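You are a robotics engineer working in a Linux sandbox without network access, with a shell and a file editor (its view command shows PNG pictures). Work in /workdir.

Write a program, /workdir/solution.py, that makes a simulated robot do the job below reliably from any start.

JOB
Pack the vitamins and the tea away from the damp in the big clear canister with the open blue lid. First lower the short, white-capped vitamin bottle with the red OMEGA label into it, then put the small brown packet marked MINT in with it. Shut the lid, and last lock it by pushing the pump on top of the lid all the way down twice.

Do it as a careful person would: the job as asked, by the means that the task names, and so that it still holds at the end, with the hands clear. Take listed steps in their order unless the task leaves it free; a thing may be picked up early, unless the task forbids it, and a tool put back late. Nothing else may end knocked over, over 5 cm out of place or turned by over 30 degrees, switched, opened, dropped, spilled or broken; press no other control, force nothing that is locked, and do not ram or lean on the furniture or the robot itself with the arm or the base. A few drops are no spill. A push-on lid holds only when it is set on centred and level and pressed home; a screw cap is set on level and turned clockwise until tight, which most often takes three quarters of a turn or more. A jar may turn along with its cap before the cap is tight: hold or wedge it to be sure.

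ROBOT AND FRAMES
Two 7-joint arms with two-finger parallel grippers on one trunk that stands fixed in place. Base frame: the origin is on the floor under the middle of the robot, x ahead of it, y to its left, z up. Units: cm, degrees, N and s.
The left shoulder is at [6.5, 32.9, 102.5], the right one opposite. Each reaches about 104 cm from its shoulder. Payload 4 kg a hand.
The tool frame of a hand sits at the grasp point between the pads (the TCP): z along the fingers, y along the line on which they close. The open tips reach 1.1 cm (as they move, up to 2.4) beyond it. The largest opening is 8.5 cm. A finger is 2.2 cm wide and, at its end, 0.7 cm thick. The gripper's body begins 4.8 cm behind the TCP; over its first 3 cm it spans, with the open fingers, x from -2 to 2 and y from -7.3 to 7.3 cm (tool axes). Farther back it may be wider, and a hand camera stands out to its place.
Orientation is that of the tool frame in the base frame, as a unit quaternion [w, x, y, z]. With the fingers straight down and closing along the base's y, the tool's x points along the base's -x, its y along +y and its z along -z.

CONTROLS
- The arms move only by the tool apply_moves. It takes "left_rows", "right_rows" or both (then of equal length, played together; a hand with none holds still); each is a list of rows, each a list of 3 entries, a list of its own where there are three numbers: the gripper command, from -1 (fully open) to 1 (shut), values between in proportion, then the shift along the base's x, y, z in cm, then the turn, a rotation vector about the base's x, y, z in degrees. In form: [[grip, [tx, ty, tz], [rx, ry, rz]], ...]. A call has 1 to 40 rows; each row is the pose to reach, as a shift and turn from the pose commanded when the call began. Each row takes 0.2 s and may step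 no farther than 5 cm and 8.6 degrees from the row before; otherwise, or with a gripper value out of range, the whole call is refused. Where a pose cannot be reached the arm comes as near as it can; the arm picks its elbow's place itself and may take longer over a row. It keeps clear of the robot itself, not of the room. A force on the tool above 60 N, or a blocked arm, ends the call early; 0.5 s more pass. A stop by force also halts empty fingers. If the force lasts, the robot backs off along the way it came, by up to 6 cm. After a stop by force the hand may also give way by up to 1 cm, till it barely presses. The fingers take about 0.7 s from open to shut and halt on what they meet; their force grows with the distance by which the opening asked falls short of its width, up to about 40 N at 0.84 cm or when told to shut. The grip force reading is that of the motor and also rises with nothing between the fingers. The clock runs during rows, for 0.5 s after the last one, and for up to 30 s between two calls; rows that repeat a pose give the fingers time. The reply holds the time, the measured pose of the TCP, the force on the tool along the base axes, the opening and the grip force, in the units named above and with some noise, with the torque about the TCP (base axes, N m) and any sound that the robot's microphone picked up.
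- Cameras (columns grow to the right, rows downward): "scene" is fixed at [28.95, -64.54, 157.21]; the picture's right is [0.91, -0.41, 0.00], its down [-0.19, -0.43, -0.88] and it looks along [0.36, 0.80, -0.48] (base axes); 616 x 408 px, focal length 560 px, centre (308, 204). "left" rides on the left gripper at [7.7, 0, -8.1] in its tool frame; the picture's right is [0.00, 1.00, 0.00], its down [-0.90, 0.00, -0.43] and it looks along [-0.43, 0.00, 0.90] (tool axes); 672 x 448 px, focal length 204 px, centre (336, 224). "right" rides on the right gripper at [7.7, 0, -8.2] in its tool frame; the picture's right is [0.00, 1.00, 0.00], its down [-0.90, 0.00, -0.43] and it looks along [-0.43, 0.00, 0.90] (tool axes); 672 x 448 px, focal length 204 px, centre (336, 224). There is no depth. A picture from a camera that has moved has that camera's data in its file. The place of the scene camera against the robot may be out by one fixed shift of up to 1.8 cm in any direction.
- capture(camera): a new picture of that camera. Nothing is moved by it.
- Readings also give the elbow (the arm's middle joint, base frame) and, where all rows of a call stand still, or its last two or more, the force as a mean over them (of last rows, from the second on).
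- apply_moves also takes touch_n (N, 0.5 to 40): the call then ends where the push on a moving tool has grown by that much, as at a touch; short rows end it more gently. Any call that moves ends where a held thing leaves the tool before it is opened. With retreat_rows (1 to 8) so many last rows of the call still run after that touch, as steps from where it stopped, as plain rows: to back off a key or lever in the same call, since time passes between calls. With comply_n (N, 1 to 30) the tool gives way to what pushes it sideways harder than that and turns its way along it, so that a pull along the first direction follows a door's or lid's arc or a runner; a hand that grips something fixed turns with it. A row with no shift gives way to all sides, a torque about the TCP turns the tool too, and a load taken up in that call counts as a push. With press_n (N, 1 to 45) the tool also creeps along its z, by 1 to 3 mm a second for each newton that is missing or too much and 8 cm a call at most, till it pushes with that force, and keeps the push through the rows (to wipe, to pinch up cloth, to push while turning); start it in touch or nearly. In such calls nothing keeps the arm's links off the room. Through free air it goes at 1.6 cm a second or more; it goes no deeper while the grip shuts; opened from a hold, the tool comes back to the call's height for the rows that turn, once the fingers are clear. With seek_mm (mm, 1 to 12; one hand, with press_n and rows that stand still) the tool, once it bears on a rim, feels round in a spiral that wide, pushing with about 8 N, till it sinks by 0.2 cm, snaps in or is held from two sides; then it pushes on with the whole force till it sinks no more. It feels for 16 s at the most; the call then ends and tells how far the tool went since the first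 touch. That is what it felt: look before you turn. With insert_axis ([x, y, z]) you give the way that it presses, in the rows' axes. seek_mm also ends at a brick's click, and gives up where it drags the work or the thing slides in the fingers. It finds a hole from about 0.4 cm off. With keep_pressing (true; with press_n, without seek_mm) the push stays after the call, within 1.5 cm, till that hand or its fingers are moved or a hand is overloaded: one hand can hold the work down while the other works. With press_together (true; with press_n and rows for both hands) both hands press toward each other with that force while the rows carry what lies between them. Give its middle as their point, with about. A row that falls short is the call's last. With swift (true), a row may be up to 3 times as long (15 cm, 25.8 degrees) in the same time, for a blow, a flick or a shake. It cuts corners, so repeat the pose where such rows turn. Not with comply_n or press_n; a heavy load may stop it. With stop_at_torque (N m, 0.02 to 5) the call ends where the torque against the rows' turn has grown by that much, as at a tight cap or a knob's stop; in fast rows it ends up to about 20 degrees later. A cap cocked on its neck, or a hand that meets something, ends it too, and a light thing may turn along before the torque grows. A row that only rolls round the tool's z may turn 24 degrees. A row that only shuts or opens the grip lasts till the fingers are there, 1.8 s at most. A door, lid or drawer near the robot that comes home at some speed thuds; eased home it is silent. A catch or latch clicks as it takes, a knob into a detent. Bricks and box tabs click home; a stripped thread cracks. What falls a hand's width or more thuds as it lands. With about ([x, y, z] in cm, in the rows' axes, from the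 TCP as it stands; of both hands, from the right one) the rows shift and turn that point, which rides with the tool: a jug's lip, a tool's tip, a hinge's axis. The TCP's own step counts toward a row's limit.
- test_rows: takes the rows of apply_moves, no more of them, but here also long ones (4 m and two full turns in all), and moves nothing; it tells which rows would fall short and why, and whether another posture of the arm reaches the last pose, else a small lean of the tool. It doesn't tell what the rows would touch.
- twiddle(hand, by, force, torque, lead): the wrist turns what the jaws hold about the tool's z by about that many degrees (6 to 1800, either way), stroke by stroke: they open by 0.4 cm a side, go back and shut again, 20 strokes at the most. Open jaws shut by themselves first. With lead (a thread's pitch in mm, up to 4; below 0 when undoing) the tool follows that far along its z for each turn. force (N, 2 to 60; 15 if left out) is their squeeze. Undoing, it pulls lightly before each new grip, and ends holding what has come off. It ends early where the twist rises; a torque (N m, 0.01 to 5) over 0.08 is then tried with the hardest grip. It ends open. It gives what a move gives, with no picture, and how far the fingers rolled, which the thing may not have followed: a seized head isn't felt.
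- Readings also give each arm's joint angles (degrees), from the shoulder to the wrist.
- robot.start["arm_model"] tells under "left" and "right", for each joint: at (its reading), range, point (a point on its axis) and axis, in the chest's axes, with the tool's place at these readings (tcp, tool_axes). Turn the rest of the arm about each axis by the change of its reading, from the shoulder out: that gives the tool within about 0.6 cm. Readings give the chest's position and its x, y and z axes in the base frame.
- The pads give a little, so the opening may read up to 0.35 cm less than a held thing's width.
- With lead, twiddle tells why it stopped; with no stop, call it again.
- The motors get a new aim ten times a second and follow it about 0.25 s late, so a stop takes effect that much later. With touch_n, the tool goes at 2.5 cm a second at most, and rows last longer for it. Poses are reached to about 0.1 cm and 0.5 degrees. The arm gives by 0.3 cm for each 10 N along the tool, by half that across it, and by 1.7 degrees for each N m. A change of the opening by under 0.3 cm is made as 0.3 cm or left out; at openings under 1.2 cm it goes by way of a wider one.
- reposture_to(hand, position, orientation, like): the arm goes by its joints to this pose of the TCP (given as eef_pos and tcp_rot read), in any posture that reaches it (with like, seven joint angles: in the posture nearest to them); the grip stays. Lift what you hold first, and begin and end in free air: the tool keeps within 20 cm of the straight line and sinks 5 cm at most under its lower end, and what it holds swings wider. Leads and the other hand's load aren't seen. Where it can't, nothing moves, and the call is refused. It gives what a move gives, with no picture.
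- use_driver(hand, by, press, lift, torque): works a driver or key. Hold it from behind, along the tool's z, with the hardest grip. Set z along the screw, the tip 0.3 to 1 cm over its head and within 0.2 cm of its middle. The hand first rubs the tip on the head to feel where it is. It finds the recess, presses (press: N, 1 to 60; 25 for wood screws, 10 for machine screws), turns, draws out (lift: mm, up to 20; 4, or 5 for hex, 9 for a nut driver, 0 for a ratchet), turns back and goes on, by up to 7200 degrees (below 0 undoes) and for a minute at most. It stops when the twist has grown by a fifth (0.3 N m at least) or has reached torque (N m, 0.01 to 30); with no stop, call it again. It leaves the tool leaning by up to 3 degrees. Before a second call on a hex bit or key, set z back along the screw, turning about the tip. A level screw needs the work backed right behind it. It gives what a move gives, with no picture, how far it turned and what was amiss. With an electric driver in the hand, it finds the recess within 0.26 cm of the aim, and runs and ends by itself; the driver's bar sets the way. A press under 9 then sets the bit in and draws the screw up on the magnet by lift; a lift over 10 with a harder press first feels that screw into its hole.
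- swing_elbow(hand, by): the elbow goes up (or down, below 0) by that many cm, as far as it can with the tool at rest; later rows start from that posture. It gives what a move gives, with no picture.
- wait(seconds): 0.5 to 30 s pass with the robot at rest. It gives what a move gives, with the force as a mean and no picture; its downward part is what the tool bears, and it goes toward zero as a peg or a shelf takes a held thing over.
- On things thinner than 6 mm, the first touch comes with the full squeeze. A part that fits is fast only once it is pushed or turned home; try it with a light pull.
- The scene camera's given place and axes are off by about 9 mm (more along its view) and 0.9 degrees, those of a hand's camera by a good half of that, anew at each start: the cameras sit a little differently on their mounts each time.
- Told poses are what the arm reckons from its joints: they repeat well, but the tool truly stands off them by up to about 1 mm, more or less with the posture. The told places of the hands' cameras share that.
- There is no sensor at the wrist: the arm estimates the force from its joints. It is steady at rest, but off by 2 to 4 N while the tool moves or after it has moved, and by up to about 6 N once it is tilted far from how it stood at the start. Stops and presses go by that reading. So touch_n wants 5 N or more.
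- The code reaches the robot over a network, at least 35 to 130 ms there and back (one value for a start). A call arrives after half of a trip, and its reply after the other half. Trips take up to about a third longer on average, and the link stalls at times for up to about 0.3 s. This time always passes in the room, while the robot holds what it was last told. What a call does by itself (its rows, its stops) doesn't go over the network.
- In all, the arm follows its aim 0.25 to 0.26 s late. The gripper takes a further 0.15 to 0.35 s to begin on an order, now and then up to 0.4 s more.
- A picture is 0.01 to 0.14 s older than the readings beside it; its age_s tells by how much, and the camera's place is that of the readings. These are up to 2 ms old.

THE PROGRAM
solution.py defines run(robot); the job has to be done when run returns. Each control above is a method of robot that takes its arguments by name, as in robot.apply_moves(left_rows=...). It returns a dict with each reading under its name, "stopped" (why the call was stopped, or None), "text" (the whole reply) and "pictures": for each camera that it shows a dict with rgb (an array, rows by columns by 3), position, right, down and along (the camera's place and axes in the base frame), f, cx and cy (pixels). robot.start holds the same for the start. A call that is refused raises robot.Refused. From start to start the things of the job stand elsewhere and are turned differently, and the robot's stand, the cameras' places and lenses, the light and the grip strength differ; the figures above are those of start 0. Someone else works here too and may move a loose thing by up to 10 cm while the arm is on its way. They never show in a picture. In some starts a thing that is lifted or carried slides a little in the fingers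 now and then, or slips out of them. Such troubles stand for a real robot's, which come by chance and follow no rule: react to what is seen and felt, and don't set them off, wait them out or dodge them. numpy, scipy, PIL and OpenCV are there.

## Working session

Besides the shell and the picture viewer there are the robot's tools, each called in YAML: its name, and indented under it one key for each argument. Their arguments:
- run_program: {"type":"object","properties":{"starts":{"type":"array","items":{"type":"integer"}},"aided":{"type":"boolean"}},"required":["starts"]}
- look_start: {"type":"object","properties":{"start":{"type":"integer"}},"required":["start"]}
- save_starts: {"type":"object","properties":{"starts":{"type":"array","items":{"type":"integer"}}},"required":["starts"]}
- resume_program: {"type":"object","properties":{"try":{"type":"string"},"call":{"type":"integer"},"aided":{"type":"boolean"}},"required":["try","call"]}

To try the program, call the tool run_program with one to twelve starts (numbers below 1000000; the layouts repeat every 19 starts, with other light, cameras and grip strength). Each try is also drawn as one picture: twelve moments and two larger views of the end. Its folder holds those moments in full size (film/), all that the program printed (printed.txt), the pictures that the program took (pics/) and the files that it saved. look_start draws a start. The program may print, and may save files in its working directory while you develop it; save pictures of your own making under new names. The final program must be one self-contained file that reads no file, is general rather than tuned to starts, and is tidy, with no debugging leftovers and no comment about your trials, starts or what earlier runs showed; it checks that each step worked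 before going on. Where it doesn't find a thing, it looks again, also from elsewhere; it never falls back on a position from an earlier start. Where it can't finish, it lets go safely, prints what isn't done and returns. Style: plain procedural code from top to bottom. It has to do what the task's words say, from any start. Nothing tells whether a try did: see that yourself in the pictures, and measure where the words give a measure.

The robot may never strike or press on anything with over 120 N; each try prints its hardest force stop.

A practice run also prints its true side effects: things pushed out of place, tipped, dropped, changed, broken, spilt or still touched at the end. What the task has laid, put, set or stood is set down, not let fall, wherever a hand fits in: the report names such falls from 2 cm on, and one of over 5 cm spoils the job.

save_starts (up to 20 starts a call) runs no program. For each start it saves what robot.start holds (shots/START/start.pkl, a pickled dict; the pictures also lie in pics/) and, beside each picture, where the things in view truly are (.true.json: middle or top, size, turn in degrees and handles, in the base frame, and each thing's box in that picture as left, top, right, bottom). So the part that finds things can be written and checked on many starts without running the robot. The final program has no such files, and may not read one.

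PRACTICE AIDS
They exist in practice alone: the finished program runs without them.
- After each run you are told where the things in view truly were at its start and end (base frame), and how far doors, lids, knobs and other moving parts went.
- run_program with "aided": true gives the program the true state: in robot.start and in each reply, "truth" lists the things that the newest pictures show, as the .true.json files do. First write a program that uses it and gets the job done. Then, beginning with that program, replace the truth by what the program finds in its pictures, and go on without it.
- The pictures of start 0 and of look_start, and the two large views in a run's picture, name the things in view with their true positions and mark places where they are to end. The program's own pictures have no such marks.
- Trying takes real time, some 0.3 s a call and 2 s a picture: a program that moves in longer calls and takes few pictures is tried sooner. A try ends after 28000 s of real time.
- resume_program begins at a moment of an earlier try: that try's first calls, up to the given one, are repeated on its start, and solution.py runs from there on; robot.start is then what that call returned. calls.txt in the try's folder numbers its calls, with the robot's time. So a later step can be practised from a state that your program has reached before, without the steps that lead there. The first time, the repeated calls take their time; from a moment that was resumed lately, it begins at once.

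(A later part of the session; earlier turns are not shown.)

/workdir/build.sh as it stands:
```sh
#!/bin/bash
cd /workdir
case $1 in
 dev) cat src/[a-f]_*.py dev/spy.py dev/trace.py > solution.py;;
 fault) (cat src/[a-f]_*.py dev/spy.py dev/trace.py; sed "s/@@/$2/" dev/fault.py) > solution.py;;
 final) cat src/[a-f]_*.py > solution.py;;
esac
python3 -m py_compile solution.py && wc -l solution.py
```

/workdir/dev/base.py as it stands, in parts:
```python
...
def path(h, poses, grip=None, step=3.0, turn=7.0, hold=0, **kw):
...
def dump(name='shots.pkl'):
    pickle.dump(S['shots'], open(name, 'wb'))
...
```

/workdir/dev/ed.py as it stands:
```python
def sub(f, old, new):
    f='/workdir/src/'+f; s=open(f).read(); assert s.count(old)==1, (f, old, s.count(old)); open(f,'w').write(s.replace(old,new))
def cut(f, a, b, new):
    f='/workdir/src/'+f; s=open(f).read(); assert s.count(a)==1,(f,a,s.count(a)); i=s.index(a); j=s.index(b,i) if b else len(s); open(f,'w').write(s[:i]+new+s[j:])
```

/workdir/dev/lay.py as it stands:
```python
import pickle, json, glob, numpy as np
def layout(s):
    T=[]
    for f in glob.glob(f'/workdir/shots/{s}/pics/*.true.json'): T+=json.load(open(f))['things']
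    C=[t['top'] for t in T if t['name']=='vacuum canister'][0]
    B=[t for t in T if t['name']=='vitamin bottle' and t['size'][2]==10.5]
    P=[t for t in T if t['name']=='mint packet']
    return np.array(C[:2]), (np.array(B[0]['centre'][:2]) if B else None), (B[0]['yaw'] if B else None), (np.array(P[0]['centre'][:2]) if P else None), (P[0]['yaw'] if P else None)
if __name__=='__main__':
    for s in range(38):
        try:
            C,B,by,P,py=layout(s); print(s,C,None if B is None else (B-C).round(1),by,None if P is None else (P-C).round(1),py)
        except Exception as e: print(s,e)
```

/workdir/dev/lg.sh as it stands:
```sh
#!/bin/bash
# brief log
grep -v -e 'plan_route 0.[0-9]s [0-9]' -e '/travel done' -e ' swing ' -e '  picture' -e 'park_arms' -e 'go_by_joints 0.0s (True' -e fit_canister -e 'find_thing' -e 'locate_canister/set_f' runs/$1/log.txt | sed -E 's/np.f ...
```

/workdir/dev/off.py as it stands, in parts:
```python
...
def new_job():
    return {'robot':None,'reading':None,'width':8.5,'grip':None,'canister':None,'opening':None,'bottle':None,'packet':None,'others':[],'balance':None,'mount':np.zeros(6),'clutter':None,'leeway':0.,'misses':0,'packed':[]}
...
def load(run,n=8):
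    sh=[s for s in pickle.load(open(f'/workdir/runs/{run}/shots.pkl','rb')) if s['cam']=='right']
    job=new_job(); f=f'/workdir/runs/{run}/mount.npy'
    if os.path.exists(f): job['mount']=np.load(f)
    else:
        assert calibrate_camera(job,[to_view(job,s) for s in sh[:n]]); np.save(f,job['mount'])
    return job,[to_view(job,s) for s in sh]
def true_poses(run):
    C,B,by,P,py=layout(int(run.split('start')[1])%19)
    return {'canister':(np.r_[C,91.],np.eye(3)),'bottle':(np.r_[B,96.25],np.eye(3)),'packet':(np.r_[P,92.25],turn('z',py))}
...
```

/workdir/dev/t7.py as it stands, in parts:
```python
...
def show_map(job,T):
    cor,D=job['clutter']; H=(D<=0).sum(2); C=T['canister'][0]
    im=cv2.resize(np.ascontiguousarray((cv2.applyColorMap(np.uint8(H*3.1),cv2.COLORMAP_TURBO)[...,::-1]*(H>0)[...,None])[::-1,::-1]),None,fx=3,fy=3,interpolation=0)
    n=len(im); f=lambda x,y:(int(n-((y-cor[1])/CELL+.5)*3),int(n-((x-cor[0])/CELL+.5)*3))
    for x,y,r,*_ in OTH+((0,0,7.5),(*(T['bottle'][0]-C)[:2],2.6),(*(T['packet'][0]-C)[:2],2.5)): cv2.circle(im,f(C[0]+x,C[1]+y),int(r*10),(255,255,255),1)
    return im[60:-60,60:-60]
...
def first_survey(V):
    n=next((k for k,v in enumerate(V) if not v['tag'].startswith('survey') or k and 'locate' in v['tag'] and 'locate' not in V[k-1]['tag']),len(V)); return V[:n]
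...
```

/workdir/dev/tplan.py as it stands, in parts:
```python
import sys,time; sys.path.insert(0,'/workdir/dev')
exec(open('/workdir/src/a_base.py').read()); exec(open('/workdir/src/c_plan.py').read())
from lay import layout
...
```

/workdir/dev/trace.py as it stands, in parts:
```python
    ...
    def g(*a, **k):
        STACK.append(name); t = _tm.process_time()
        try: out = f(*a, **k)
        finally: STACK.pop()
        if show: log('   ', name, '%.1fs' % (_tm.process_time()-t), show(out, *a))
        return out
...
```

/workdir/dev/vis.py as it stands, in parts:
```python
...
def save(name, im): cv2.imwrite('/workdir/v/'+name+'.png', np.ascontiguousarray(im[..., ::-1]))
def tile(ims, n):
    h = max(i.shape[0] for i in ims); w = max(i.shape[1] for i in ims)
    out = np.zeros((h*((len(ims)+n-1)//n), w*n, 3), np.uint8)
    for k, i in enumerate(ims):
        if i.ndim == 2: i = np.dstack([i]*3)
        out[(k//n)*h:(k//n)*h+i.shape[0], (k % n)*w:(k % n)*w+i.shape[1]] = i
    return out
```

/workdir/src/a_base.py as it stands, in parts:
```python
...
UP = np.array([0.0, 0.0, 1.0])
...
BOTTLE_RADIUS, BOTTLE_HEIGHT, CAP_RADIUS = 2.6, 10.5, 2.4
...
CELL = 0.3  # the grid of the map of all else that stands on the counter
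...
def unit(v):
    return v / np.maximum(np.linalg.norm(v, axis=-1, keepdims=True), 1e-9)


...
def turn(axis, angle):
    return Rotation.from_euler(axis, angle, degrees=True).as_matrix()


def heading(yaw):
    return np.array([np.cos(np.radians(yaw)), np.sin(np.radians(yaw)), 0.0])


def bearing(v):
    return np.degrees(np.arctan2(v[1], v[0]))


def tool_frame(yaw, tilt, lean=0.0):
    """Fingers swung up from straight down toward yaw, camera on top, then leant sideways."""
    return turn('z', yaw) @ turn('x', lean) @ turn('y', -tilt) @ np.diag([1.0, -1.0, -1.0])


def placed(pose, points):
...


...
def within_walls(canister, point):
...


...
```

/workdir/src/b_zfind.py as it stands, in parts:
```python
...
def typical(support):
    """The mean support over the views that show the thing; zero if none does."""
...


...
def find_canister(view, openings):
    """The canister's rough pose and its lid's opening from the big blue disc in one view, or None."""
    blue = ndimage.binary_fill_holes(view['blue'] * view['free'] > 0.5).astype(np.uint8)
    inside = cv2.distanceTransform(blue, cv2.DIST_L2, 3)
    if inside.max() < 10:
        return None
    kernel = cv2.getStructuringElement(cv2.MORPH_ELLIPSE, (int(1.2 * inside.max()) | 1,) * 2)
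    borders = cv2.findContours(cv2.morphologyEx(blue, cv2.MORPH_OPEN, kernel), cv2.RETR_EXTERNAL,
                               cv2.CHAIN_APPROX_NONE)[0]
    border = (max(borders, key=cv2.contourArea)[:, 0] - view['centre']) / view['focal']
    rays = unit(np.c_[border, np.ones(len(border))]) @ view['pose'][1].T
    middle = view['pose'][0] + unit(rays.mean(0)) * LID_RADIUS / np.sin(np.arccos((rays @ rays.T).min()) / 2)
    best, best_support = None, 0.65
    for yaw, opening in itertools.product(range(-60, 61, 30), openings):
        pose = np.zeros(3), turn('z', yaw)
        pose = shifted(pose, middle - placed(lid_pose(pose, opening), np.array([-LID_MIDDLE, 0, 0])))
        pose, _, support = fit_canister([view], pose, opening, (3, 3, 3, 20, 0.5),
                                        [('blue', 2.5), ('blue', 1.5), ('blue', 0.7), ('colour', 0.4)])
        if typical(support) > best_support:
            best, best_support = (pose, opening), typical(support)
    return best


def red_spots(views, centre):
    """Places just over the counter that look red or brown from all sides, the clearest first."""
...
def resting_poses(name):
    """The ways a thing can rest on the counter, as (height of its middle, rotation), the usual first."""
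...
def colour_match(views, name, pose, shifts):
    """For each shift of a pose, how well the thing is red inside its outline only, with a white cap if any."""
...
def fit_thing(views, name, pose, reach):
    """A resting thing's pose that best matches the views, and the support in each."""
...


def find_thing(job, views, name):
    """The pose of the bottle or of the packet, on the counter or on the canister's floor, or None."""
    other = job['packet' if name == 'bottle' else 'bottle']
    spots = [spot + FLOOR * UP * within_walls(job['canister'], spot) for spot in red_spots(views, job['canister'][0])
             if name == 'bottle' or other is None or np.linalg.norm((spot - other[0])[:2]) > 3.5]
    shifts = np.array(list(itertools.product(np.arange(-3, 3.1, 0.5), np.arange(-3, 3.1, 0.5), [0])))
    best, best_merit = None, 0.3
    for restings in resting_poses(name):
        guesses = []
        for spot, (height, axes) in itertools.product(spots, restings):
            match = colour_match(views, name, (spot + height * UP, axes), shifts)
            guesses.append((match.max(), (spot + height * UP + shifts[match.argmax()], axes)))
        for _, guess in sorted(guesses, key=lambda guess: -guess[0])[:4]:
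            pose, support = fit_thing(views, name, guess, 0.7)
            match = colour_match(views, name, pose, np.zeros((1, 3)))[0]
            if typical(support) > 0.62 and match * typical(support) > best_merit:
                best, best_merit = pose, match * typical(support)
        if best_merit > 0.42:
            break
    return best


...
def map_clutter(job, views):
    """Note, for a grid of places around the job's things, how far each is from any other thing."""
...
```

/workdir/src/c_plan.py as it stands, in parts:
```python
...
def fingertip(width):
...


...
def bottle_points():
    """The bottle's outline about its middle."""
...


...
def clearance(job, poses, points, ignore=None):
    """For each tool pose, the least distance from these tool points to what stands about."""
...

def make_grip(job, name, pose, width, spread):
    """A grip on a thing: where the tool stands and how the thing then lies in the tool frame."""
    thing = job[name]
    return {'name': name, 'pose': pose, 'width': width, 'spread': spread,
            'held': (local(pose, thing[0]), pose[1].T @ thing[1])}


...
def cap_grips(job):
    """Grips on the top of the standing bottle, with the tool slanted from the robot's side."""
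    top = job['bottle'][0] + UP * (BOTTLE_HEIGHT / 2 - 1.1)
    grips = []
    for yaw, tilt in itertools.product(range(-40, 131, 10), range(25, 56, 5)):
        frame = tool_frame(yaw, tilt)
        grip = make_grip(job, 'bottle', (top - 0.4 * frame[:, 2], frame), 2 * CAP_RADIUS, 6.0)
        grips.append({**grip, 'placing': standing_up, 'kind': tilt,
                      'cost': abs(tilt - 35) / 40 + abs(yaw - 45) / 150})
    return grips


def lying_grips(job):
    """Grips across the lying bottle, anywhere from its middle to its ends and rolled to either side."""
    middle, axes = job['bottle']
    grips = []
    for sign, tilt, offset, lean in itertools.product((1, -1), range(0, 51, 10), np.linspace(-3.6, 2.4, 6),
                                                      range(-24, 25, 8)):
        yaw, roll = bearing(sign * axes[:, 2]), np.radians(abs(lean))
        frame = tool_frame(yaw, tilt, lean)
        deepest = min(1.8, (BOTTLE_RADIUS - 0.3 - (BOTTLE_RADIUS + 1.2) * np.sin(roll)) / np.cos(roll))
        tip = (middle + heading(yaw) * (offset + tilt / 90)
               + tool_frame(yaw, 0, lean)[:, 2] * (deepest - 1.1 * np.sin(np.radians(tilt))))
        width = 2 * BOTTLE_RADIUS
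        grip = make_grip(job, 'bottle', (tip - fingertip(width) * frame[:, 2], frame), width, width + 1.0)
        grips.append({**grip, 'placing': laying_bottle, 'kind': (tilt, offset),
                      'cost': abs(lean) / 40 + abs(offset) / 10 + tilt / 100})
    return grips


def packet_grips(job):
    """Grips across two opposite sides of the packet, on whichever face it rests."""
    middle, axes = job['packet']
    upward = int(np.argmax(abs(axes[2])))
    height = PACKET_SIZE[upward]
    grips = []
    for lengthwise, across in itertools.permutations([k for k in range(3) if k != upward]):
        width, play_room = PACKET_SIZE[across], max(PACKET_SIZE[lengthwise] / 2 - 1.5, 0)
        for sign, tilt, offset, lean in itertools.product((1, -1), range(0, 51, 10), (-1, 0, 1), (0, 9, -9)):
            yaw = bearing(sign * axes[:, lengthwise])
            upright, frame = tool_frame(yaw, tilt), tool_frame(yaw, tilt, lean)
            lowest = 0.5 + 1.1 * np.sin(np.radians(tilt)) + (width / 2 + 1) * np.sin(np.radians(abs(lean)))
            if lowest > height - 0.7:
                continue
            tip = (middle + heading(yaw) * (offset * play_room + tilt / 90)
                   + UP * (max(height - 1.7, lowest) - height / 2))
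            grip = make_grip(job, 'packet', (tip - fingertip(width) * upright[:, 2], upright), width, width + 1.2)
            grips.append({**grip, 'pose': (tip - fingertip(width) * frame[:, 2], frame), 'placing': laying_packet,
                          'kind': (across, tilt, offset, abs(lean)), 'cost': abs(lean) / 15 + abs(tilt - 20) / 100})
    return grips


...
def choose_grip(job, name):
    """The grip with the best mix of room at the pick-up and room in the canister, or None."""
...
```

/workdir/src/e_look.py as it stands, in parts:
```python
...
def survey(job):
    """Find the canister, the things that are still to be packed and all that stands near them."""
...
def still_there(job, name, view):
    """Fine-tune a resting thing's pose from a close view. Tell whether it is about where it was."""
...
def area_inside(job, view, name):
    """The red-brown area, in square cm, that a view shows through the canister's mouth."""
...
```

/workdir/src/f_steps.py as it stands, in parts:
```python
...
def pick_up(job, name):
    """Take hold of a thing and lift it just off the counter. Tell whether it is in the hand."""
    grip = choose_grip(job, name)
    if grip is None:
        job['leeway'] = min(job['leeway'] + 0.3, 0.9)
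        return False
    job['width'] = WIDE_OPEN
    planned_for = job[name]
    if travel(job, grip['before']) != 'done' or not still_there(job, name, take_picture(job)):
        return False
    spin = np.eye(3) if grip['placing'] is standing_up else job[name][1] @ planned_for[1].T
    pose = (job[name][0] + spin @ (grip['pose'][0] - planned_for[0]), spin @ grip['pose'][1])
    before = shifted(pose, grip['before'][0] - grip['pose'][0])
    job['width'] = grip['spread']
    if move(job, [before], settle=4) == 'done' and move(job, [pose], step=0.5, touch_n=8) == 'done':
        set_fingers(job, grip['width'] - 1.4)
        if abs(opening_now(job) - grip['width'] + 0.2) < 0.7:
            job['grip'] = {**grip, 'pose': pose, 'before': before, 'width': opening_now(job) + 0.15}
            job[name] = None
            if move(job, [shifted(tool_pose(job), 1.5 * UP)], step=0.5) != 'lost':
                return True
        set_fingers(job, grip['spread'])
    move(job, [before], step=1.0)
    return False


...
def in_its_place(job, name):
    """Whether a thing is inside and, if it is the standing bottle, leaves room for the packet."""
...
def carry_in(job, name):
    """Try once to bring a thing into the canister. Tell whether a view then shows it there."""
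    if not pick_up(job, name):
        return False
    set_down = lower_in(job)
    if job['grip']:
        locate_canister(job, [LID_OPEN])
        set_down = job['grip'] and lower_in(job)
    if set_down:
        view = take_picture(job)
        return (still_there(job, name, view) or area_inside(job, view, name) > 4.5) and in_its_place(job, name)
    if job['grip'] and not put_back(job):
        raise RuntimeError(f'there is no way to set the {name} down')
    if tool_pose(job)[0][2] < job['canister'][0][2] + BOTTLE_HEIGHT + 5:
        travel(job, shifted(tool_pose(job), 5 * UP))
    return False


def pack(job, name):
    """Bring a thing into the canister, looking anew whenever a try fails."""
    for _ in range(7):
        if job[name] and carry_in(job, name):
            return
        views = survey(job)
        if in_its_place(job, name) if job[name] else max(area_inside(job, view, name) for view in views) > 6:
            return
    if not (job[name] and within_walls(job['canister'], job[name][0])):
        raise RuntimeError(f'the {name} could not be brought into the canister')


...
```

```bash
cd /workdir/dev; cat > t17.py <<'EOF'
from t7 import *
import collections
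runs=sorted(os.path.basename(f) for f in glob.glob('../runs/014_*')+glob.glob('../runs/015_start8*')+glob.glob('../runs/015_start9[0-4]'))
if not os.path.exists('maps.pkl'):
    M={}
    for run in runs:
        job,V=load(run,7); T=true_poses(run); V=first_survey(V); job.update(T); job['opening']=100; map_clutter(job,V); M[run]=job['clutter']
    pickle.dump(M,open('maps.pkl','wb'))
M=pickle.load(open('maps.pkl','rb'))
if len(sys.argv)>2: exec(open(sys.argv[2]).read())
rng=np.random.default_rng(1); N=int(sys.argv[1]); ims=[]; tally=collections.Counter(); kinds=collections.Counter(); t0=time.time(); cases=[]
for run in runs:
    job=new_job(); T=true_poses(run); job.update(T); job['opening']=100; job['clutter']=M[run]; C=T['canister'][0]
    im=show_map(job,T).copy(); cor=job['clutter'][0]; m=len(im)+120
    f=lambda x,y:(int(m-((y-cor[1])/CELL+.5)*3)-60,int(m-((x-cor[0])/CELL+.5)*3)-60)
    k=tries=0
    while k<N and tries<400:
        tries+=1
        yaw=rng.uniform(0,360); p=T['bottle'][0]+unit(C-T['bottle'][0])*rng.uniform(0,2)+heading(yaw)*rng.uniform(2,7)+heading(yaw+90)*rng.normal(0,2.5)
        job['bottle']=(np.r_[p[:2],93.6],turn('z',yaw)@turn('y',90)); job['leeway']=0
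        pts=placed(job['bottle'],bottle_points()); pts=pts[pts[:,2]>92]
        if clearance(job,[(np.zeros(3),np.eye(3))],pts,'bottle')[0]<-0.2: continue
        k+=1
        for lee in (0,.3,.6,.9):
            job['leeway']=lee; g=choose_grip(job,'bottle')
            if g: break
        tally[lee if g else None]+=1; cases.append((run,job['bottle'],lee if g else None))
        if g: kinds[tuple(np.round(g['kind'],1).tolist())]+=1
        col=(255,0,0) if not g else (255,255,0) if lee else (0,255,0)
        p=job['bottle'][0]; cv2.circle(im,f(*p[:2]),4,col,-1); a=job['bottle'][1][:,2]*5; cv2.line(im,f(*(p-a)[:2]),f(*(p+a)[:2]),col,1)
    ims.append(cv2.resize(im,(260,260),interpolation=cv2.INTER_AREA))
print(tally,sorted(kinds.items()),time.time()-t0); save('a',tile(ims+ims[:1],5)); pickle.dump(cases,open('cases.pkl','wb'))
EOF
python3 t17.py 4
```

```text
Counter({0: 25, None: 20, 0.6: 13, 0.3: 11, 0.9: 7}) [((0.0, -3.6), 1), ((0.0, -2.4), 4), ((0.0, 2.4), 1), ((10.0, -3.6), 5), ((10.0, -2.4), 7), ((10.0, -1.2), 3), ((10.0, -0.0), 2), ((10.0, 1.2), 1), ((20.0, -3.6), 5), ((20.0, -2.4), 6), ((20.0, -1.2), 3), ((20.0, -0.0), 3), ((20.0, 1.2), 3), ((20.0, 2.4), 3), ((30.0, -3.6), 5), ((30.0, -0.0), 1), ((30.0, 1.2), 1), ((40.0, -2.4), 1), ((50.0, -0.0), 1)] 27.78382706642151
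```

View /workdir/v/a.png

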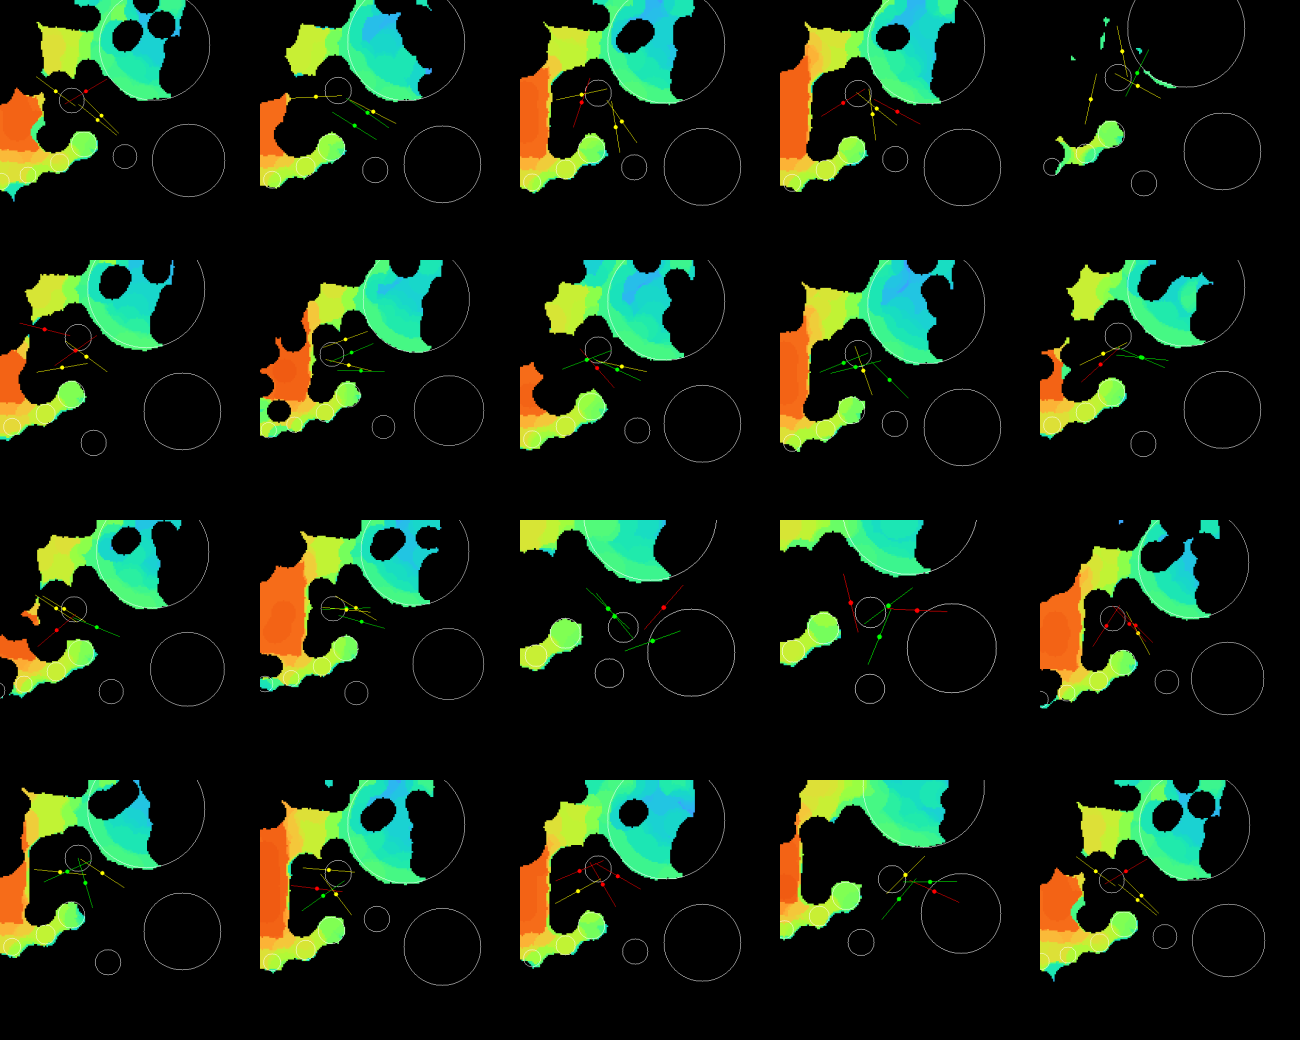

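```bash
cd /workdir/dev; python3 - <<'EOF'
from ed import *
cut('c_plan.py','def lying_grips','def packet_grips','''def lying_grips(job):
    """Grips anywhere along the lying bottle, rolled to either side or askew; the pads then turn it."""
    middle, axes = job['bottle']
    grips = []
    for sign, offset, skew in itertools.product((1, -1), np.linspace(-3.6, 2.4, 6), (0, 15, -15, 30, -30)):
        pinched, yaw = middle + sign * offset * axes[:, 2], bearing(sign * axes[:, 2]) + skew
        turned = pinched - offset * heading(yaw), turn('z', skew) @ axes
        if skew and clearance(job, [turned], bottle_points(), 'bottle')[0] < 0:
            continue
        spread = 2 * BOTTLE_RADIUS + 1.0 + abs(skew) / 14
        for tilt, lean in itertools.product(range(0, 51, 10), range(-24, 25, 8)):
            frame, roll = tool_frame(yaw, tilt, lean), np.radians(abs(lean))
            deepest = min(1.8, (BOTTLE_RADIUS - 0.3 - (spread / 2 + 0.7) * np.sin(roll)) / np.cos(roll))
            tip = (pinched + heading(yaw) * tilt / 90
                   + tool_frame(yaw, 0, lean)[:, 2] * (deepest - 1.1 * np.sin(np.radians(tilt))))
            pose = tip - fingertip(2 * BOTTLE_RADIUS) * frame[:, 2], frame
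            if deepest > 0.7:
                grips.append({**make_grip('bottle', turned, pose, 2 * BOTTLE_RADIUS, spread),
                              'placing': laying_bottle, 'kind': (tilt, offset),
                              'cost': abs(lean) / 40 + abs(skew) / 50 + abs(offset) / 10 + tilt / 100})
    return grips


''')
cut('c_plan.py','def make_grip',"    return {'name': name",'''def make_grip(name, thing, pose, width, spread):
    """A grip on a thing: where the tool stands and how the thing then lies in the tool frame."""
''')
sub('c_plan.py',"make_grip(job, 'bottle', (top","make_grip('bottle', job['bottle'], (top")
sub('c_plan.py',"""            grip = make_grip(job, 'packet', (tip - fingertip(width) * upright[:, 2], upright), width, width + 1.2)
""","""            square = tip - fingertip(width) * upright[:, 2], upright
            grip = make_grip('packet', job['packet'], square, width, width + 1.2)
""")
EOF
python3 t17.py 4; python3 t16.py | tail -18 | head -8
```

```text
Counter({0: 33, None: 13, 0.3: 12, 0.6: 12, 0.9: 6}) [((0.0, -3.6), 2), ((0.0, -2.4), 4), ((0.0, 1.2), 1), ((10.0, -3.6), 5), ((10.0, -2.4), 10), ((10.0, -1.2), 4), ((10.0, -0.0), 3), ((10.0, 1.2), 1), ((10.0, 2.4), 1), ((20.0, -3.6), 6), ((20.0, -2.4), 5), ((20.0, -1.2), 3), ((20.0, -0.0), 6), ((20.0, 1.2), 2), ((20.0, 2.4), 2), ((30.0, -3.6), 3), ((30.0, -0.0), 1), ((30.0, 1.2), 2), ((50.0, -0.0), 2)] 55.81295442581177
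0 None 0.1345815658569336
0.3 None 0.14696645736694336
0.6 None 0.1832740306854248
0.9 ((30, np.float64(-2.4000000000000004)), np.float64(91.54352719986309), np.float64(0.31426942348480225)) 0.2899036407470703
False 0.03 [ 0.  -3.6] [ 0.26  0.09 -0.96] [ 1.35  6.2  -2.74] [77.45 19.3  98.9 ]
False -0.01 [10.  -3.6] [ 0.2   0.25 -0.95] [-1.35  6.2  -2.74] [78.54 16.09 98.79]
False -0.27 [10.  -2.4] [ 0.26  0.19 -0.95] [ 1.35 -6.87 -7.98] [ 64.36  16.82 100.46]
False -0.35 [10.  -3.6] [ 0.26  0.19 -0.95] [-1.35  6.28 -3.4 ] [78.21 14.6  99.29]
```

```bash
cd /workdir/dev; python3 - <<'EOF'
from ed import *
sub('f_steps.py','''    grip = choose_grip(job, name)
    if grip is None:
        job['leeway'] = min(job['leeway'] + 0.3, 0.9)
        return False
''','''    for job['leeway'] in (0.0, 0.3, 0.6, 0.9):  # the map of other things errs on the large side
        grip = choose_grip(job, name)
        if grip:
            break
    else:
        return False
''')
sub('f_steps.py','''        return (still_there(job, name, view) or area_inside(job, view, name) > 4.5) and in_its_place(job, name)
''','''        seen = still_there(job, name, view) or (name == 'packet' and area_inside(job, view, name) > 4.5)
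        return seen and in_its_place(job, name)
''')
sub('f_steps.py','''        views = survey(job)
        if in_its_place(job, name) if job[name] else max(area_inside(job, view, name) for view in views) > 6:
            return
''','''        let_go_inside = job[name] and within_walls(job['canister'], job[name][0])
        views = survey(job)
        if not job[name] and max(area_inside(job, view, name) for view in views) > (1.5 if let_go_inside else 6):
            # It shows through the mouth but rests in no usual way: take it to lie across the floor.
            job[name] = job['canister'][0] + 3 * UP, turn('y', 90)
        if job[name] and in_its_place(job, name):
            return
''')
EOF
cd ..; ./build.sh dev; grep -n -B1 -A2 ' 130\.' runs/018_start3/calls.txt | cut -c1-150
```

```text
1343 solution.py
73-73 128.3 s apply_moves
74:74 130.6 s apply_moves
75-75 135.1 s reposture_to
76-76 136.1 s apply_moves
```

resume_program:
  try: "018_start3"
  call: 76
  aided: true

```text
start 3: the program ran to its end; ended at 598 s after 268 calls; force stops 0; side effects: none; picture: runs/019_start3/film.png
truly, at the start (base frame, cm): vitamin bottle middle [73.8, 17.2, 96.2], turned -40.0 degrees; vacuum canister top [59.5, -3.0, 91.5], turned -90.0 degrees; mint packet middle [61.1, 10.0, 92.2], turned -103.0 degrees; vacuum canister lid middle [69.5, -3.0, 111.5], turned to 100.0 degrees (shut 0.0, open 100.0); vacuum canister pump middle [76.6, -3.0, 110.0], slid to -0.0 (shut 0.0, open 2.5); vitamin bottle middle [55.2, 35.5, 97.5], turned -40.0 degrees; throat spray bottle middle [56.5, 30.0, 98.2], turned -40.0 degrees; fridge magnet middle [49.1, 55.5, 105.0], turned -90.0 degrees; vitamin bottle middle [59.0, 23.5, 97.7], turned -40.0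 degrees; fridge magnet middle [49.1, 61.1, 115.4], turned -90.0 degrees; hob power key middle [60.1, -34.8, 91.6], slid to -0.0 (shut 0.0, open 0.2); hob minus key middle [60.1, -38.8, 91.6], slid to -0.0 (shut 0.0, open 0.2); hob plus key middle [60.1, -42.8, 91.6], slid to -0.0 (shut 0.0, open 0.2); fridge magnet middle [49.1, 63.6, 105.0], turned -90.0 degrees; fridge magnet middle [49.1, 53.8, 89.0], turned -90.0 degrees; vitamin bottle middle [62.8, 18.5, 96.5], turned -40.0 degrees
truly, at the end (base frame, cm): vitamin bottle middle [73.7, 19.8, 93.6], turned -12.0 degrees; vacuum canister top [59.5, -3.0, 91.5], turned -90.0 degrees; mint packet middle [61.1, 10.0, 92.2], turned -103.0 degrees; vacuum canister lid middle [69.5, -3.0, 111.5], turned to 100.0 degrees (shut 0.0, open 100.0); vacuum canister pump middle [76.6, -3.0, 110.0], slid to -0.0 (shut 0.0, open 2.5); fridge magnet middle [49.1, 58.0, 120.6], turned -90.0 degrees; fridge magnet middle [49.1, 61.1, 115.4], turned -90.0 degrees; fridge magnet middle [49.1, 55.5, 105.0], turned -90.0 degrees; fridge magnet middle [49.1, 64.9, 121.2], turned -90.0 degrees; fridge magnet middle [49.1, 63.6, 105.0], turned -90.0 degrees; fridge magnet middle [49.1, 68.3, 113.8], turned -90.0 degrees; fridge magnet middle [49.1, 70.1, 121.1], turned -90.0 degrees; vacuum canister middle [60.3, -3.0, 96.9], turned -90.0 degrees; fridge magnet middle [49.1, 70.4, 105.0], turned -90.0 degrees; fridge magnet middle [49.1, 65.4, 97.0], turned -90.0 degrees; fridge magnet middle [49.1, 74.9, 113.1], turned -90.0 degrees
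truly, parts that move: vacuum canister lid turns from 0 (shut) to 100 (open) degrees: 100 at the start, 100 to 100 on the way, 100 at the end; vacuum canister pump slides from 0 (shut) to 25 (open) mm: -0 at the start, -0 to -0 on the way, -0 at the end; hob power key slides from 0 (shut) to 2 (open) mm: -0 at the start, -0 to -0 on the way, -0 at the end; hob minus key slides from 0 (shut) to 2 (open) mm: -0 at the start, -0 to -0 on the way, -0 at the end; hob plus key slides from 0 (shut) to 2 (open) mm: -0 at the start, -0 to -0 on the way, -0 at the end; fridge door turns from 0 (shut) to 112 (open) degrees: 0 at the start, 0 to 0 on the way, 0 at the end; soda maker seal slides from 0 (shut) to 12 (open) mm: 0 at the start, 0 to 0 on the way, 0 at the end; corner unit drawer slides from 0 (shut) to 450 (open) mm: 0 at the start, 0 to 0 on the way, 0 at the end
Stopped because the bottle could not be brought into the canister. Not done: put the bottle in, put the packet in, shut the lid, push the pump down twice.
```

```bash
cd /workdir; dev/lg.sh 019_start3 190 | head -12
```

```text
 survey 11.5s [([59.56, -2.97, 91.05], 0, 1.0), None, ([61.19, 10.04, 92.3], 76, 1.0), (100.0), array([ 0.03, 0.1 , 0.02, -0.06, 0.79, -0.21])]
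 survey 10.4s [([59.55, -2.95, 91.04], 0, 1.0), None, ([61.19, 10.04, 92.28], 77, 1.0), (100.0), array([ 0.03, 0.1 , 0.02, -0.06, 0.79, -0.21])]
 survey 10.6s [([59.57, -2.95, 91.04], 0, 1.0), None, ([61.18, 10.02, 92.29], 77, 1.0), (100.0), array([ 0.03, 0.1 , 0.02, -0.06, 0.79, -0.21])]
 area_inside 0.0s 0.0
 area_inside 0.0s 0.0
 area_inside 0.0s 0.0
 area_inside 0.0s 0.0
 area_inside 0.0s 0.0
 area_inside 0.0s 0.0
 area_inside 0.0s 0.0
 area_inside 0.0s 0.0
 area_inside 0.0s 0.0
```

```bash
cd /workdir/dev; cat > t18.py <<'EOF'
from off import *
job,V=load('019_start3',7)
sh=pickle.load(open('/workdir/runs/019_start3/shots.pkl','rb'))
job['canister']=sh[9]['state']['canister']; job['opening']=100; job['bottle']=job['packet']=None
print(job['balance'], job['canister'][0])
for W in (V[:7],V[:13]):
    spots=red_spots(W,job['canister'][0]); print(np.array(spots))
    p,s=fit_thing(W,'bottle',(np.array([73.8,19.8,93.65]),turn('z',78)@turn('y',90)),0.7); print(s,colour_match(W,'bottle',p,np.zeros((1,3))))
    shifts = np.array(list(itertools.product(np.arange(-3, 3.1, 0.5), np.arange(-3, 3.1, 0.5), [0])))
    for restings in resting_poses('bottle'):
        G=[]
        for spot,(h,ax) in itertools.product(spots,restings):
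            m=colour_match(W,'bottle',(spot+h*UP,ax),shifts); G.append((m.max(),spot+h*UP+shifts[m.argmax()],ax))
        for m,p,ax in sorted(G,key=lambda g:-g[0])[:5]:
            q,s=fit_thing(W,'bottle',(p,ax),0.7); print('  %.2f'%m,p,round(bearing(ax[:,2])),'->',q[0],round(bearing(q[1][:,2])),'%.2f'%typical(s),colour_match(W,'bottle',q,np.zeros((1,3))))
    print(find_thing(job,W,'bottle'))
EOF
python3 t18.py
```

```text
[154.56 151.73 151.82] [59.56 -2.97 91.05]
[[61.06 10.53 91.05]
 [75.06 22.03 91.05]
 [56.06 29.03 91.05]
 [72.56 16.03 91.05]
 [37.06 43.03 91.05]
 [42.06 34.03 91.05]]
[0.79 0.82 0.87 0.98 0.88 0.77 0.71] [0.58]
  0.24 [60.56 10.03 96.3 ] 0 -> [60.8   9.93 96.32] 0 0.34 [0.24]
  0.16 [37.56 41.03 96.3 ] 0 -> [37.83 41.11 96.29] 0 0.32 [0.12]
  0.12 [73.06 20.03 96.3 ] 0 -> [73.04 20.15 96.29] 0 0.40 [0.11]
  0.11 [55.06 28.53 96.3 ] 0 -> [55.32 29.11 96.3 ] 0 0.40 [0.07]
  0.10 [45.06 37.03 96.3 ] 0 -> [45.02 37.61 96.28] 0 0.39 [0.14]
  0.80 [61.06  9.53 93.65] -100 -> [60.93  9.65 93.59] -103 0.41 [0.85]
  0.60 [74.06 20.03 93.65] 80 -> [73.85 19.97 93.58] 78 0.83 [0.58]
  0.59 [73.06 17.03 93.65] -100 -> [73.27 17.21 93.62] -103 0.49 [0.62]
  0.57 [60.56  9.53 93.65] -120 -> [60.6   9.39 93.62] -114 0.37 [0.68]
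  0.49 [61.06 10.03 93.65] 80 -> [61.04 10.05 93.59] 80 0.40 [0.51]
(array([73.85, 19.97, 93.58]), array([[ 0.  , -0.98,  0.21],
       [ 0.  ,  0.21,  0.98],
       [-1.  ,  0.  ,  0.  ]]))
[[61.06 10.53 91.05]
 [74.56 21.53 91.05]
 [72.56 16.03 91.05]
 [56.06 29.03 91.05]
 [45.56 40.53 91.05]]
[0.77 0.82 0.83 0.98 0.84 0.76 0.71 0.84 0.79 0.8  0.8  0.83 0.96] [0.55]
  0.27 [61.06 10.03 96.3 ] 0 -> [61.02  9.99 96.27] 0 0.32 [0.26]
  0.15 [73.06 20.03 96.3 ] 0 -> [73.05 20.16 96.29] 0 0.39 [0.14]
  0.12 [44.56 40.53 96.3 ] 0 -> [44.65 40.46 96.32] 0 0.28 [0.13]
  0.10 [71.56 13.53 96.3 ] 0 -> [71.6  13.63 96.32] 0 0.22 [0.1]
  0.08 [55.06 28.03 96.3 ] 0 -> [55.15 28.07 96.31] 0 0.28 [0.07]
  0.87 [61.06  9.53 93.65] -100 -> [61.1   9.61 93.55] -102 0.41 [0.9]
  0.60 [73.06 17.03 93.65] -100 -> [73.2  17.18 93.69] -103 0.51 [0.67]
  0.58 [61.06 10.53 93.65] 80 -> [61.33 10.71 93.52] 77 0.45 [0.68]
  0.56 [61.06  9.53 93.65] -120 -> [61.1   9.59 93.63] -116 0.31 [0.68]
  0.51 [74.06 20.03 93.65] 80 -> [73.83 19.97 93.6 ] 78 0.83 [0.55]
None
```

```bash
cd /workdir/dev; python3 - <<'EOF'
from ed import *
cut('b_zfind.py',"        guesses = []\n","            pose, support = fit_thing(views, name, guess","""        guesses = []
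        for spot in spots:
            matches = np.array([colour_match(views, name, (spot + height * UP, axes), shifts)
                                for height, axes in restings])
            guesses += [(spot + restings[k][0] * UP + shifts[matches[k].argmax()], restings[k][1])
                        for k in np.argsort(-matches.max(1))[:3] if matches[k].max() > 0.25]
        for guess in guesses:
""")
EOF
cat > t19.py <<'EOF'
from t7 import *
for run in sorted(os.path.basename(f) for g in sys.argv[1:] for f in glob.glob('../runs/'+g)):
    job,V=load(run,7); T=true_poses(run); V=first_survey(V); job['canister']=T['canister']; job['opening']=100; out=[]; t=time.time()
    for W in (V[:7],V):
        job['bottle']=job['packet']=None
        for n in ('bottle','packet'):
            p=job[n]=find_thing(job,W,n)
            out.append('None' if p is None else '%.1f/%.2f'%(np.linalg.norm(p[0]-T[n][0]),colour_match(W,n,p,np.zeros((1,3)))[0]*typical(fit_thing(W,n,p,.3)[1])))
    print(run,*out,'%.1fs'%(time.time()-t),flush=True)
EOF
(python3 t19.py '014_*' '017_*' > /tmp/a.txt & python3 t19.py '015_*' '013_*' '019_*' > /tmp/b.txt; wait); cat /tmp/a.txt /tmp/b.txt
```

```text
014_start76 0.1/0.35 0.1/0.57 0.1/0.34 0.2/0.66 6.3s
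014_start77 0.2/0.64 0.1/0.62 0.1/0.58 0.2/0.73 1.6s
014_start78 0.3/0.75 0.2/0.70 0.2/0.68 0.2/0.76 1.5s
014_start79 0.3/0.75 0.3/0.57 0.3/0.68 0.2/0.68 1.5s
014_start80 0.3/0.73 0.2/0.78 0.3/0.73 0.2/0.78 1.4s
014_start81 0.2/0.57 0.2/0.60 0.2/0.54 0.1/0.69 1.6s
014_start82 0.3/0.55 0.3/0.76 0.3/0.55 0.3/0.75 1.8s
014_start83 0.1/0.50 0.2/0.47 0.2/0.46 0.2/0.50 1.5s
014_start84 0.2/0.74 0.1/0.69 0.2/0.70 0.1/0.77 1.6s
014_start85 0.2/0.55 0.3/0.77 0.2/0.55 0.3/0.76 1.6s
017_start105 0.1/0.59 0.1/0.78 0.1/0.58 0.1/0.80 1.6s
017_start106 0.2/0.49 0.2/0.72 0.2/0.50 0.2/0.77 1.6s
017_start107 0.2/0.61 0.3/0.73 0.2/0.54 0.3/0.79 1.6s
017_start108 0.1/0.61 0.2/0.83 0.1/0.57 0.1/0.83 1.9s
017_start109 0.1/0.62 0.2/0.63 0.1/0.61 0.2/0.69 1.7s
017_start110 0.2/0.59 0.1/0.61 0.1/0.56 0.2/0.64 2.1s
017_start111 0.3/0.64 0.2/0.56 0.4/0.63 0.3/0.63 1.8s
017_start112 0.3/0.56 0.1/0.60 0.3/0.55 0.1/0.66 1.8s
013_start57 0.2/0.53 0.2/0.66 0.2/0.51 0.2/0.76 1.7s
013_start58 0.2/0.68 0.1/0.63 0.1/0.64 0.1/0.72 1.7s
013_start67 0.1/0.50 0.1/0.70 0.1/0.47 0.1/0.68 1.9s
015_start104 0.4/0.72 0.3/0.78 0.4/0.67 0.3/0.76 1.8s
015_start86 0.1/0.36 0.1/0.64 0.1/0.38 0.1/0.59 6.3s
015_start87 0.3/0.52 0.2/0.68 0.3/0.52 0.2/0.73 1.7s
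015_start88 0.3/0.52 0.3/0.68 0.3/0.49 0.3/0.77 1.6s
015_start89 0.3/0.42 0.2/0.83 0.3/0.38 0.2/0.83 5.4s
015_start90 0.2/0.58 0.2/0.61 0.2/0.57 0.2/0.69 1.8s
015_start91 0.3/0.76 0.2/0.76 0.3/0.71 0.2/0.80 1.5s
015_start92 0.1/0.65 0.1/0.54 0.1/0.58 0.1/0.62 1.5s
015_start93 0.1/0.68 0.2/0.67 0.1/0.60 0.2/0.73 1.7s
015_start94 0.1/0.54 0.2/0.68 0.1/0.50 0.2/0.71 1.5s
015_start99 0.1/0.65 0.1/0.74 0.1/0.60 0.2/0.75 1.8s
019_start3 3.9/0.48 0.1/0.56 3.8/0.45 0.1/0.72 7.1s
```

```bash
cd /workdir/dev; cat > t20.py <<'EOF'
from t7 import *
shifts = np.array(list(itertools.product(np.arange(-3, 3.1, 0.5), np.arange(-3, 3.1, 0.5), [0])))
R=[]
for run in sorted(os.path.basename(f) for g in sys.argv[2:] for f in glob.glob('../runs/'+g)):
    job,V=load(run,7); T=true_poses(run); V=first_survey(V)
    for W in (V[:7],V):
      spots=red_spots(W,T['canister'][0])
      for name in ('bottle','packet'):
        for kind,restings in enumerate(resting_poses(name)):
            if kind and W is V: continue
            for spot in spots:
                if name=='packet' and np.linalg.norm((spot-T['bottle'][0])[:2])<3.5: continue
                M=np.array([colour_match(W,name,(spot+h*UP,a),shifts) for h,a in restings])
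                for k in np.argsort(-M.max(1))[:2]:
                    if M[k].max()<0.1: continue
                    p,s=fit_thing(W,name,(spot+restings[k][0]*UP+shifts[M[k].argmax()],restings[k][1]),0.7)
                    ok=kind==0 and np.linalg.norm(p[0]-T[name][0])<0.6 and (name=='bottle' or abs(p[1][:,0]@T[name][1][:,0])>.99)
                    R.append((run,name,kind,ok,M[k].max(),colour_match(W,name,p,np.zeros((1,3)))[0],typical(s),np.linalg.norm((p[0]-T[name][0])[:2])))
pickle.dump(R,open(sys.argv[1],'wb'))
EOF
(python3 t20.py /tmp/a.pkl '014_*' '017_*'  & python3 t20.py /tmp/b.pkl '015_*' '013_*' '018_*'; wait); python3 - <<'EOF'
import pickle,numpy as np,cv2
from vis import save
R=pickle.load(open('/tmp/a.pkl','rb'))+pickle.load(open('/tmp/b.pkl','rb'))
im=np.full((520,1040,3),255,np.uint8)
for j,name in enumerate(('bottle','packet')):
    for t in range(11):
        cv2.line(im,(j*520+t*50,0),(j*520+t*50,500),(220,)*3); cv2.line(im,(j*520,t*50),(j*520+500,t*50),(220,)*3)
        cv2.putText(im,'%.1f'%(t/10),(j*520+t*50,515),0,.35,(0,0,0)); cv2.putText(im,'%.1f'%(t/10),(j*520,500-t*50),0,.35,(0,0,0))
    for r in R:
        if r[1]==name: cv2.circle(im,(int(j*520+500*r[5]),int(500-500*r[6])),2,(0,160,0) if r[3] else (255,160,0) if r[7]<3 else (255,0,0) if r[2]==0 else (0,0,255),-1)
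    print(name,'true coarse min',sorted(round(r[4],2) for r in R if r[1]==name and r[3])[:5],[(r[0],round(r[5],2),round(r[6],2)) for r in sorted((r for r in R if r[1]==name and r[3]),key=lambda r:r[5]*r[6])[:4]])
save('a',im)
EOF
```

```text
bottle true coarse min [np.float64(0.53), np.float64(0.56), np.float64(0.6), np.float64(0.62), np.float64(0.62)] [('014_start76', np.float64(0.45), np.float64(0.75)), ('018_start6', np.float64(0.45), np.float64(0.77)), ('014_start76', np.float64(0.48), np.float64(0.74)), ('015_start86', np.float64(0.49), np.float64(0.74))]
packet true coarse min [np.float64(0.46), np.float64(0.46), np.float64(0.47), np.float64(0.48), np.float64(0.48)] [('014_start83', np.float64(0.56), np.float64(0.84)), ('014_start83', np.float64(0.56), np.float64(0.85)), ('014_start83', np.float64(0.62), np.float64(0.8)), ('014_start83', np.float64(0.62), np.float64(0.8))]
```

View /workdir/v/a.png

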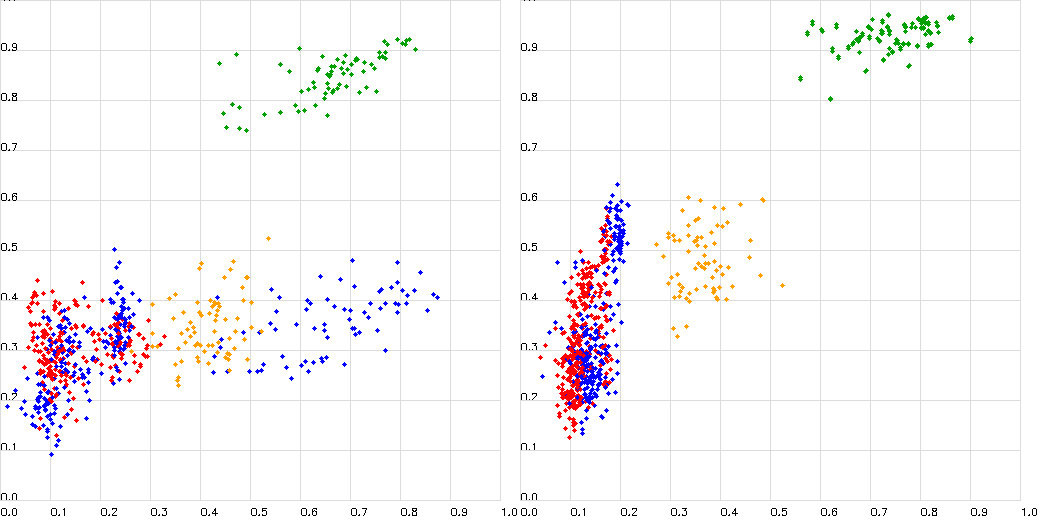

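```bash
cd /workdir/dev; python3 - <<'EOF'
from ed import *
sub('b_zfind.py',"best, best_merit = None, 0.3\n","best, best_support = None, 0.62\n")
cut('b_zfind.py',"            match = colour_match(views, name, pose, np.zeros","    return best\n\n\ndef clutter_points","""            if typical(support) > best_support and colour_match(views, name, pose, np.zeros((1, 3)))[0] > 0.27:
                best, best_support = pose, typical(support)
        if best_support > 0.72:
            break
""")
EOF
sed -n '/^def find_thing/,/^def clutter/p' ../src/b_zfind.py; python3 t19.py '019_*' '014_start76' '015_start86'; cd ..; ./build.sh dev
```

```text
def find_thing(job, views, name):
    """The pose of the bottle or of the packet, on the counter or on the canister's floor, or None."""
    other = job['packet' if name == 'bottle' else 'bottle']
    spots = [spot + FLOOR * UP * within_walls(job['canister'], spot) for spot in red_spots(views, job['canister'][0])
             if name == 'bottle' or other is None or np.linalg.norm((spot - other[0])[:2]) > 3.5]
    shifts = np.array(list(itertools.product(np.arange(-3, 3.1, 0.5), np.arange(-3, 3.1, 0.5), [0])))
    best, best_support = None, 0.62
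    for restings in resting_poses(name):
        guesses = []
        for spot in spots:
            matches = np.array([colour_match(views, name, (spot + height * UP, axes), shifts)
                                for height, axes in restings])
            guesses += [(spot + restings[k][0] * UP + shifts[matches[k].argmax()], restings[k][1])
                        for k in np.argsort(-matches.max(1))[:3] if matches[k].max() > 0.25]
        for guess in guesses:
            pose, support = fit_thing(views, name, guess, 0.7)
            if typical(support) > best_support and colour_match(views, name, pose, np.zeros((1, 3)))[0] > 0.27:
                best, best_support = pose, typical(support)
        if best_support > 0.72:
            break
    return best


def clutter_points(views, corner, size):
014_start76 0.1/0.35 0.1/0.57 0.1/0.34 0.2/0.66 1.4s
015_start86 0.1/0.36 0.1/0.64 0.1/0.38 0.1/0.59 1.4s
019_start3 3.9/0.48 0.1/0.56 3.8/0.45 0.1/0.72 6.6s
1344 solution.py
```

resume_program:
  try: "018_start3"
  call: 76
  aided: true

```text
start 3: the program ran to its end; ended at 410 s after 134 calls; force stops 0; side effects: none; picture: runs/020_start3/film.png
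truly, at the start (base frame, cm): vitamin bottle middle [73.8, 17.2, 96.2], turned -40.0 degrees; vacuum canister top [59.5, -3.0, 91.5], turned -90.0 degrees; mint packet middle [61.1, 10.0, 92.2], turned -103.0 degrees; vacuum canister lid middle [69.5, -3.0, 111.5], turned to 100.0 degrees (shut 0.0, open 100.0); vacuum canister pump middle [76.6, -3.0, 110.0], slid to -0.0 (shut 0.0, open 2.5); vitamin bottle middle [55.2, 35.5, 97.5], turned -40.0 degrees; throat spray bottle middle [56.5, 30.0, 98.2], turned -40.0 degrees; fridge magnet middle [49.1, 55.5, 105.0], turned -90.0 degrees; vitamin bottle middle [59.0, 23.5, 97.7], turned -40.0 degrees; fridge magnet middle [49.1, 61.1, 115.4], turned -90.0 degrees; hob power key middle [60.1, -34.8, 91.6], slid to -0.0 (shut 0.0, open 0.2); hob minus key middle [60.1, -38.8, 91.6], slid to -0.0 (shut 0.0, open 0.2); hob plus key middle [60.1, -42.8, 91.6], slid to -0.0 (shut 0.0, open 0.2); fridge magnet middle [49.1, 63.6, 105.0], turned -90.0 degrees; fridge magnet middle [49.1, 53.8, 89.0], turned -90.0 degrees; vitamin bottle middle [62.8, 18.5, 96.5], turned -40.0 degrees
truly, at the end (base frame, cm): vitamin bottle middle [59.3, -2.0, 94.0], turned 178.0 degrees; vacuum canister top [59.5, -3.0, 91.5], turned -90.0 degrees; mint packet middle [54.5, -2.5, 93.9], turned 84.0 degrees; vacuum canister lid middle [59.2, -3.0, 103.1], turned to -0.0 degrees (shut 0.0, open 100.0); vacuum canister pump middle [59.5, -3.0, 110.3], slid to -0.0 (shut 0.0, open 2.5); vacuum canister air release key middle [59.5, -7.5, 103.6], slid to -0.0 (shut 0.0, open 0.2); fridge magnet middle [49.1, 58.0, 120.6], turned -90.0 degrees; fridge magnet middle [49.1, 61.1, 115.4], turned -90.0 degrees; fridge magnet middle [49.1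, 55.5, 105.0], turned -90.0 degrees; fridge magnet middle [49.1, 64.9, 121.2], turned -90.0 degrees; fridge magnet middle [49.1, 63.6, 105.0], turned -90.0 degrees; fridge magnet middle [49.1, 68.3, 113.8], turned -90.0 degrees; fridge magnet middle [49.1, 70.1, 121.1], turned -90.0 degrees; vacuum canister middle [60.3, -3.0, 96.9], turned -90.0 degrees; fridge magnet middle [49.1, 70.4, 105.0], turned -90.0 degrees; fridge magnet middle [49.1, 65.4, 97.0], turned -90.0 degrees
truly, parts that move: vacuum canister lid turns from 0 (shut) to 100 (open) degrees: 100 at the start, -0 to 100 on the way, -0 at the end; vacuum canister pump slides from 0 (shut) to 25 (open) mm: -0 at the start, -0 to 25 on the way, -0 at the end; hob power key slides from 0 (shut) to 2 (open) mm: -0 at the start, -0 to -0 on the way, -0 at the end; hob minus key slides from 0 (shut) to 2 (open) mm: -0 at the start, -0 to -0 on the way, -0 at the end; hob plus key slides from 0 (shut) to 2 (open) mm: -0 at the start, -0 to -0 on the way, -0 at the end; soda maker seal slides from 0 (shut) to 12 (open) mm: 0 at the start, 0 to 0 on the way, 0 at the end; corner unit drawer slides from 0 (shut) to 450 (open) mm: 0 at the start, 0 to 0 on the way, 0 at the end; vacuum canister air release key slides from 0 (shut) to 2 (open) mm: -0 at the start, -0 to -0 on the way, -0 at the end
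Done: both things are packed, the lid is shut and the pump went down twice.
```

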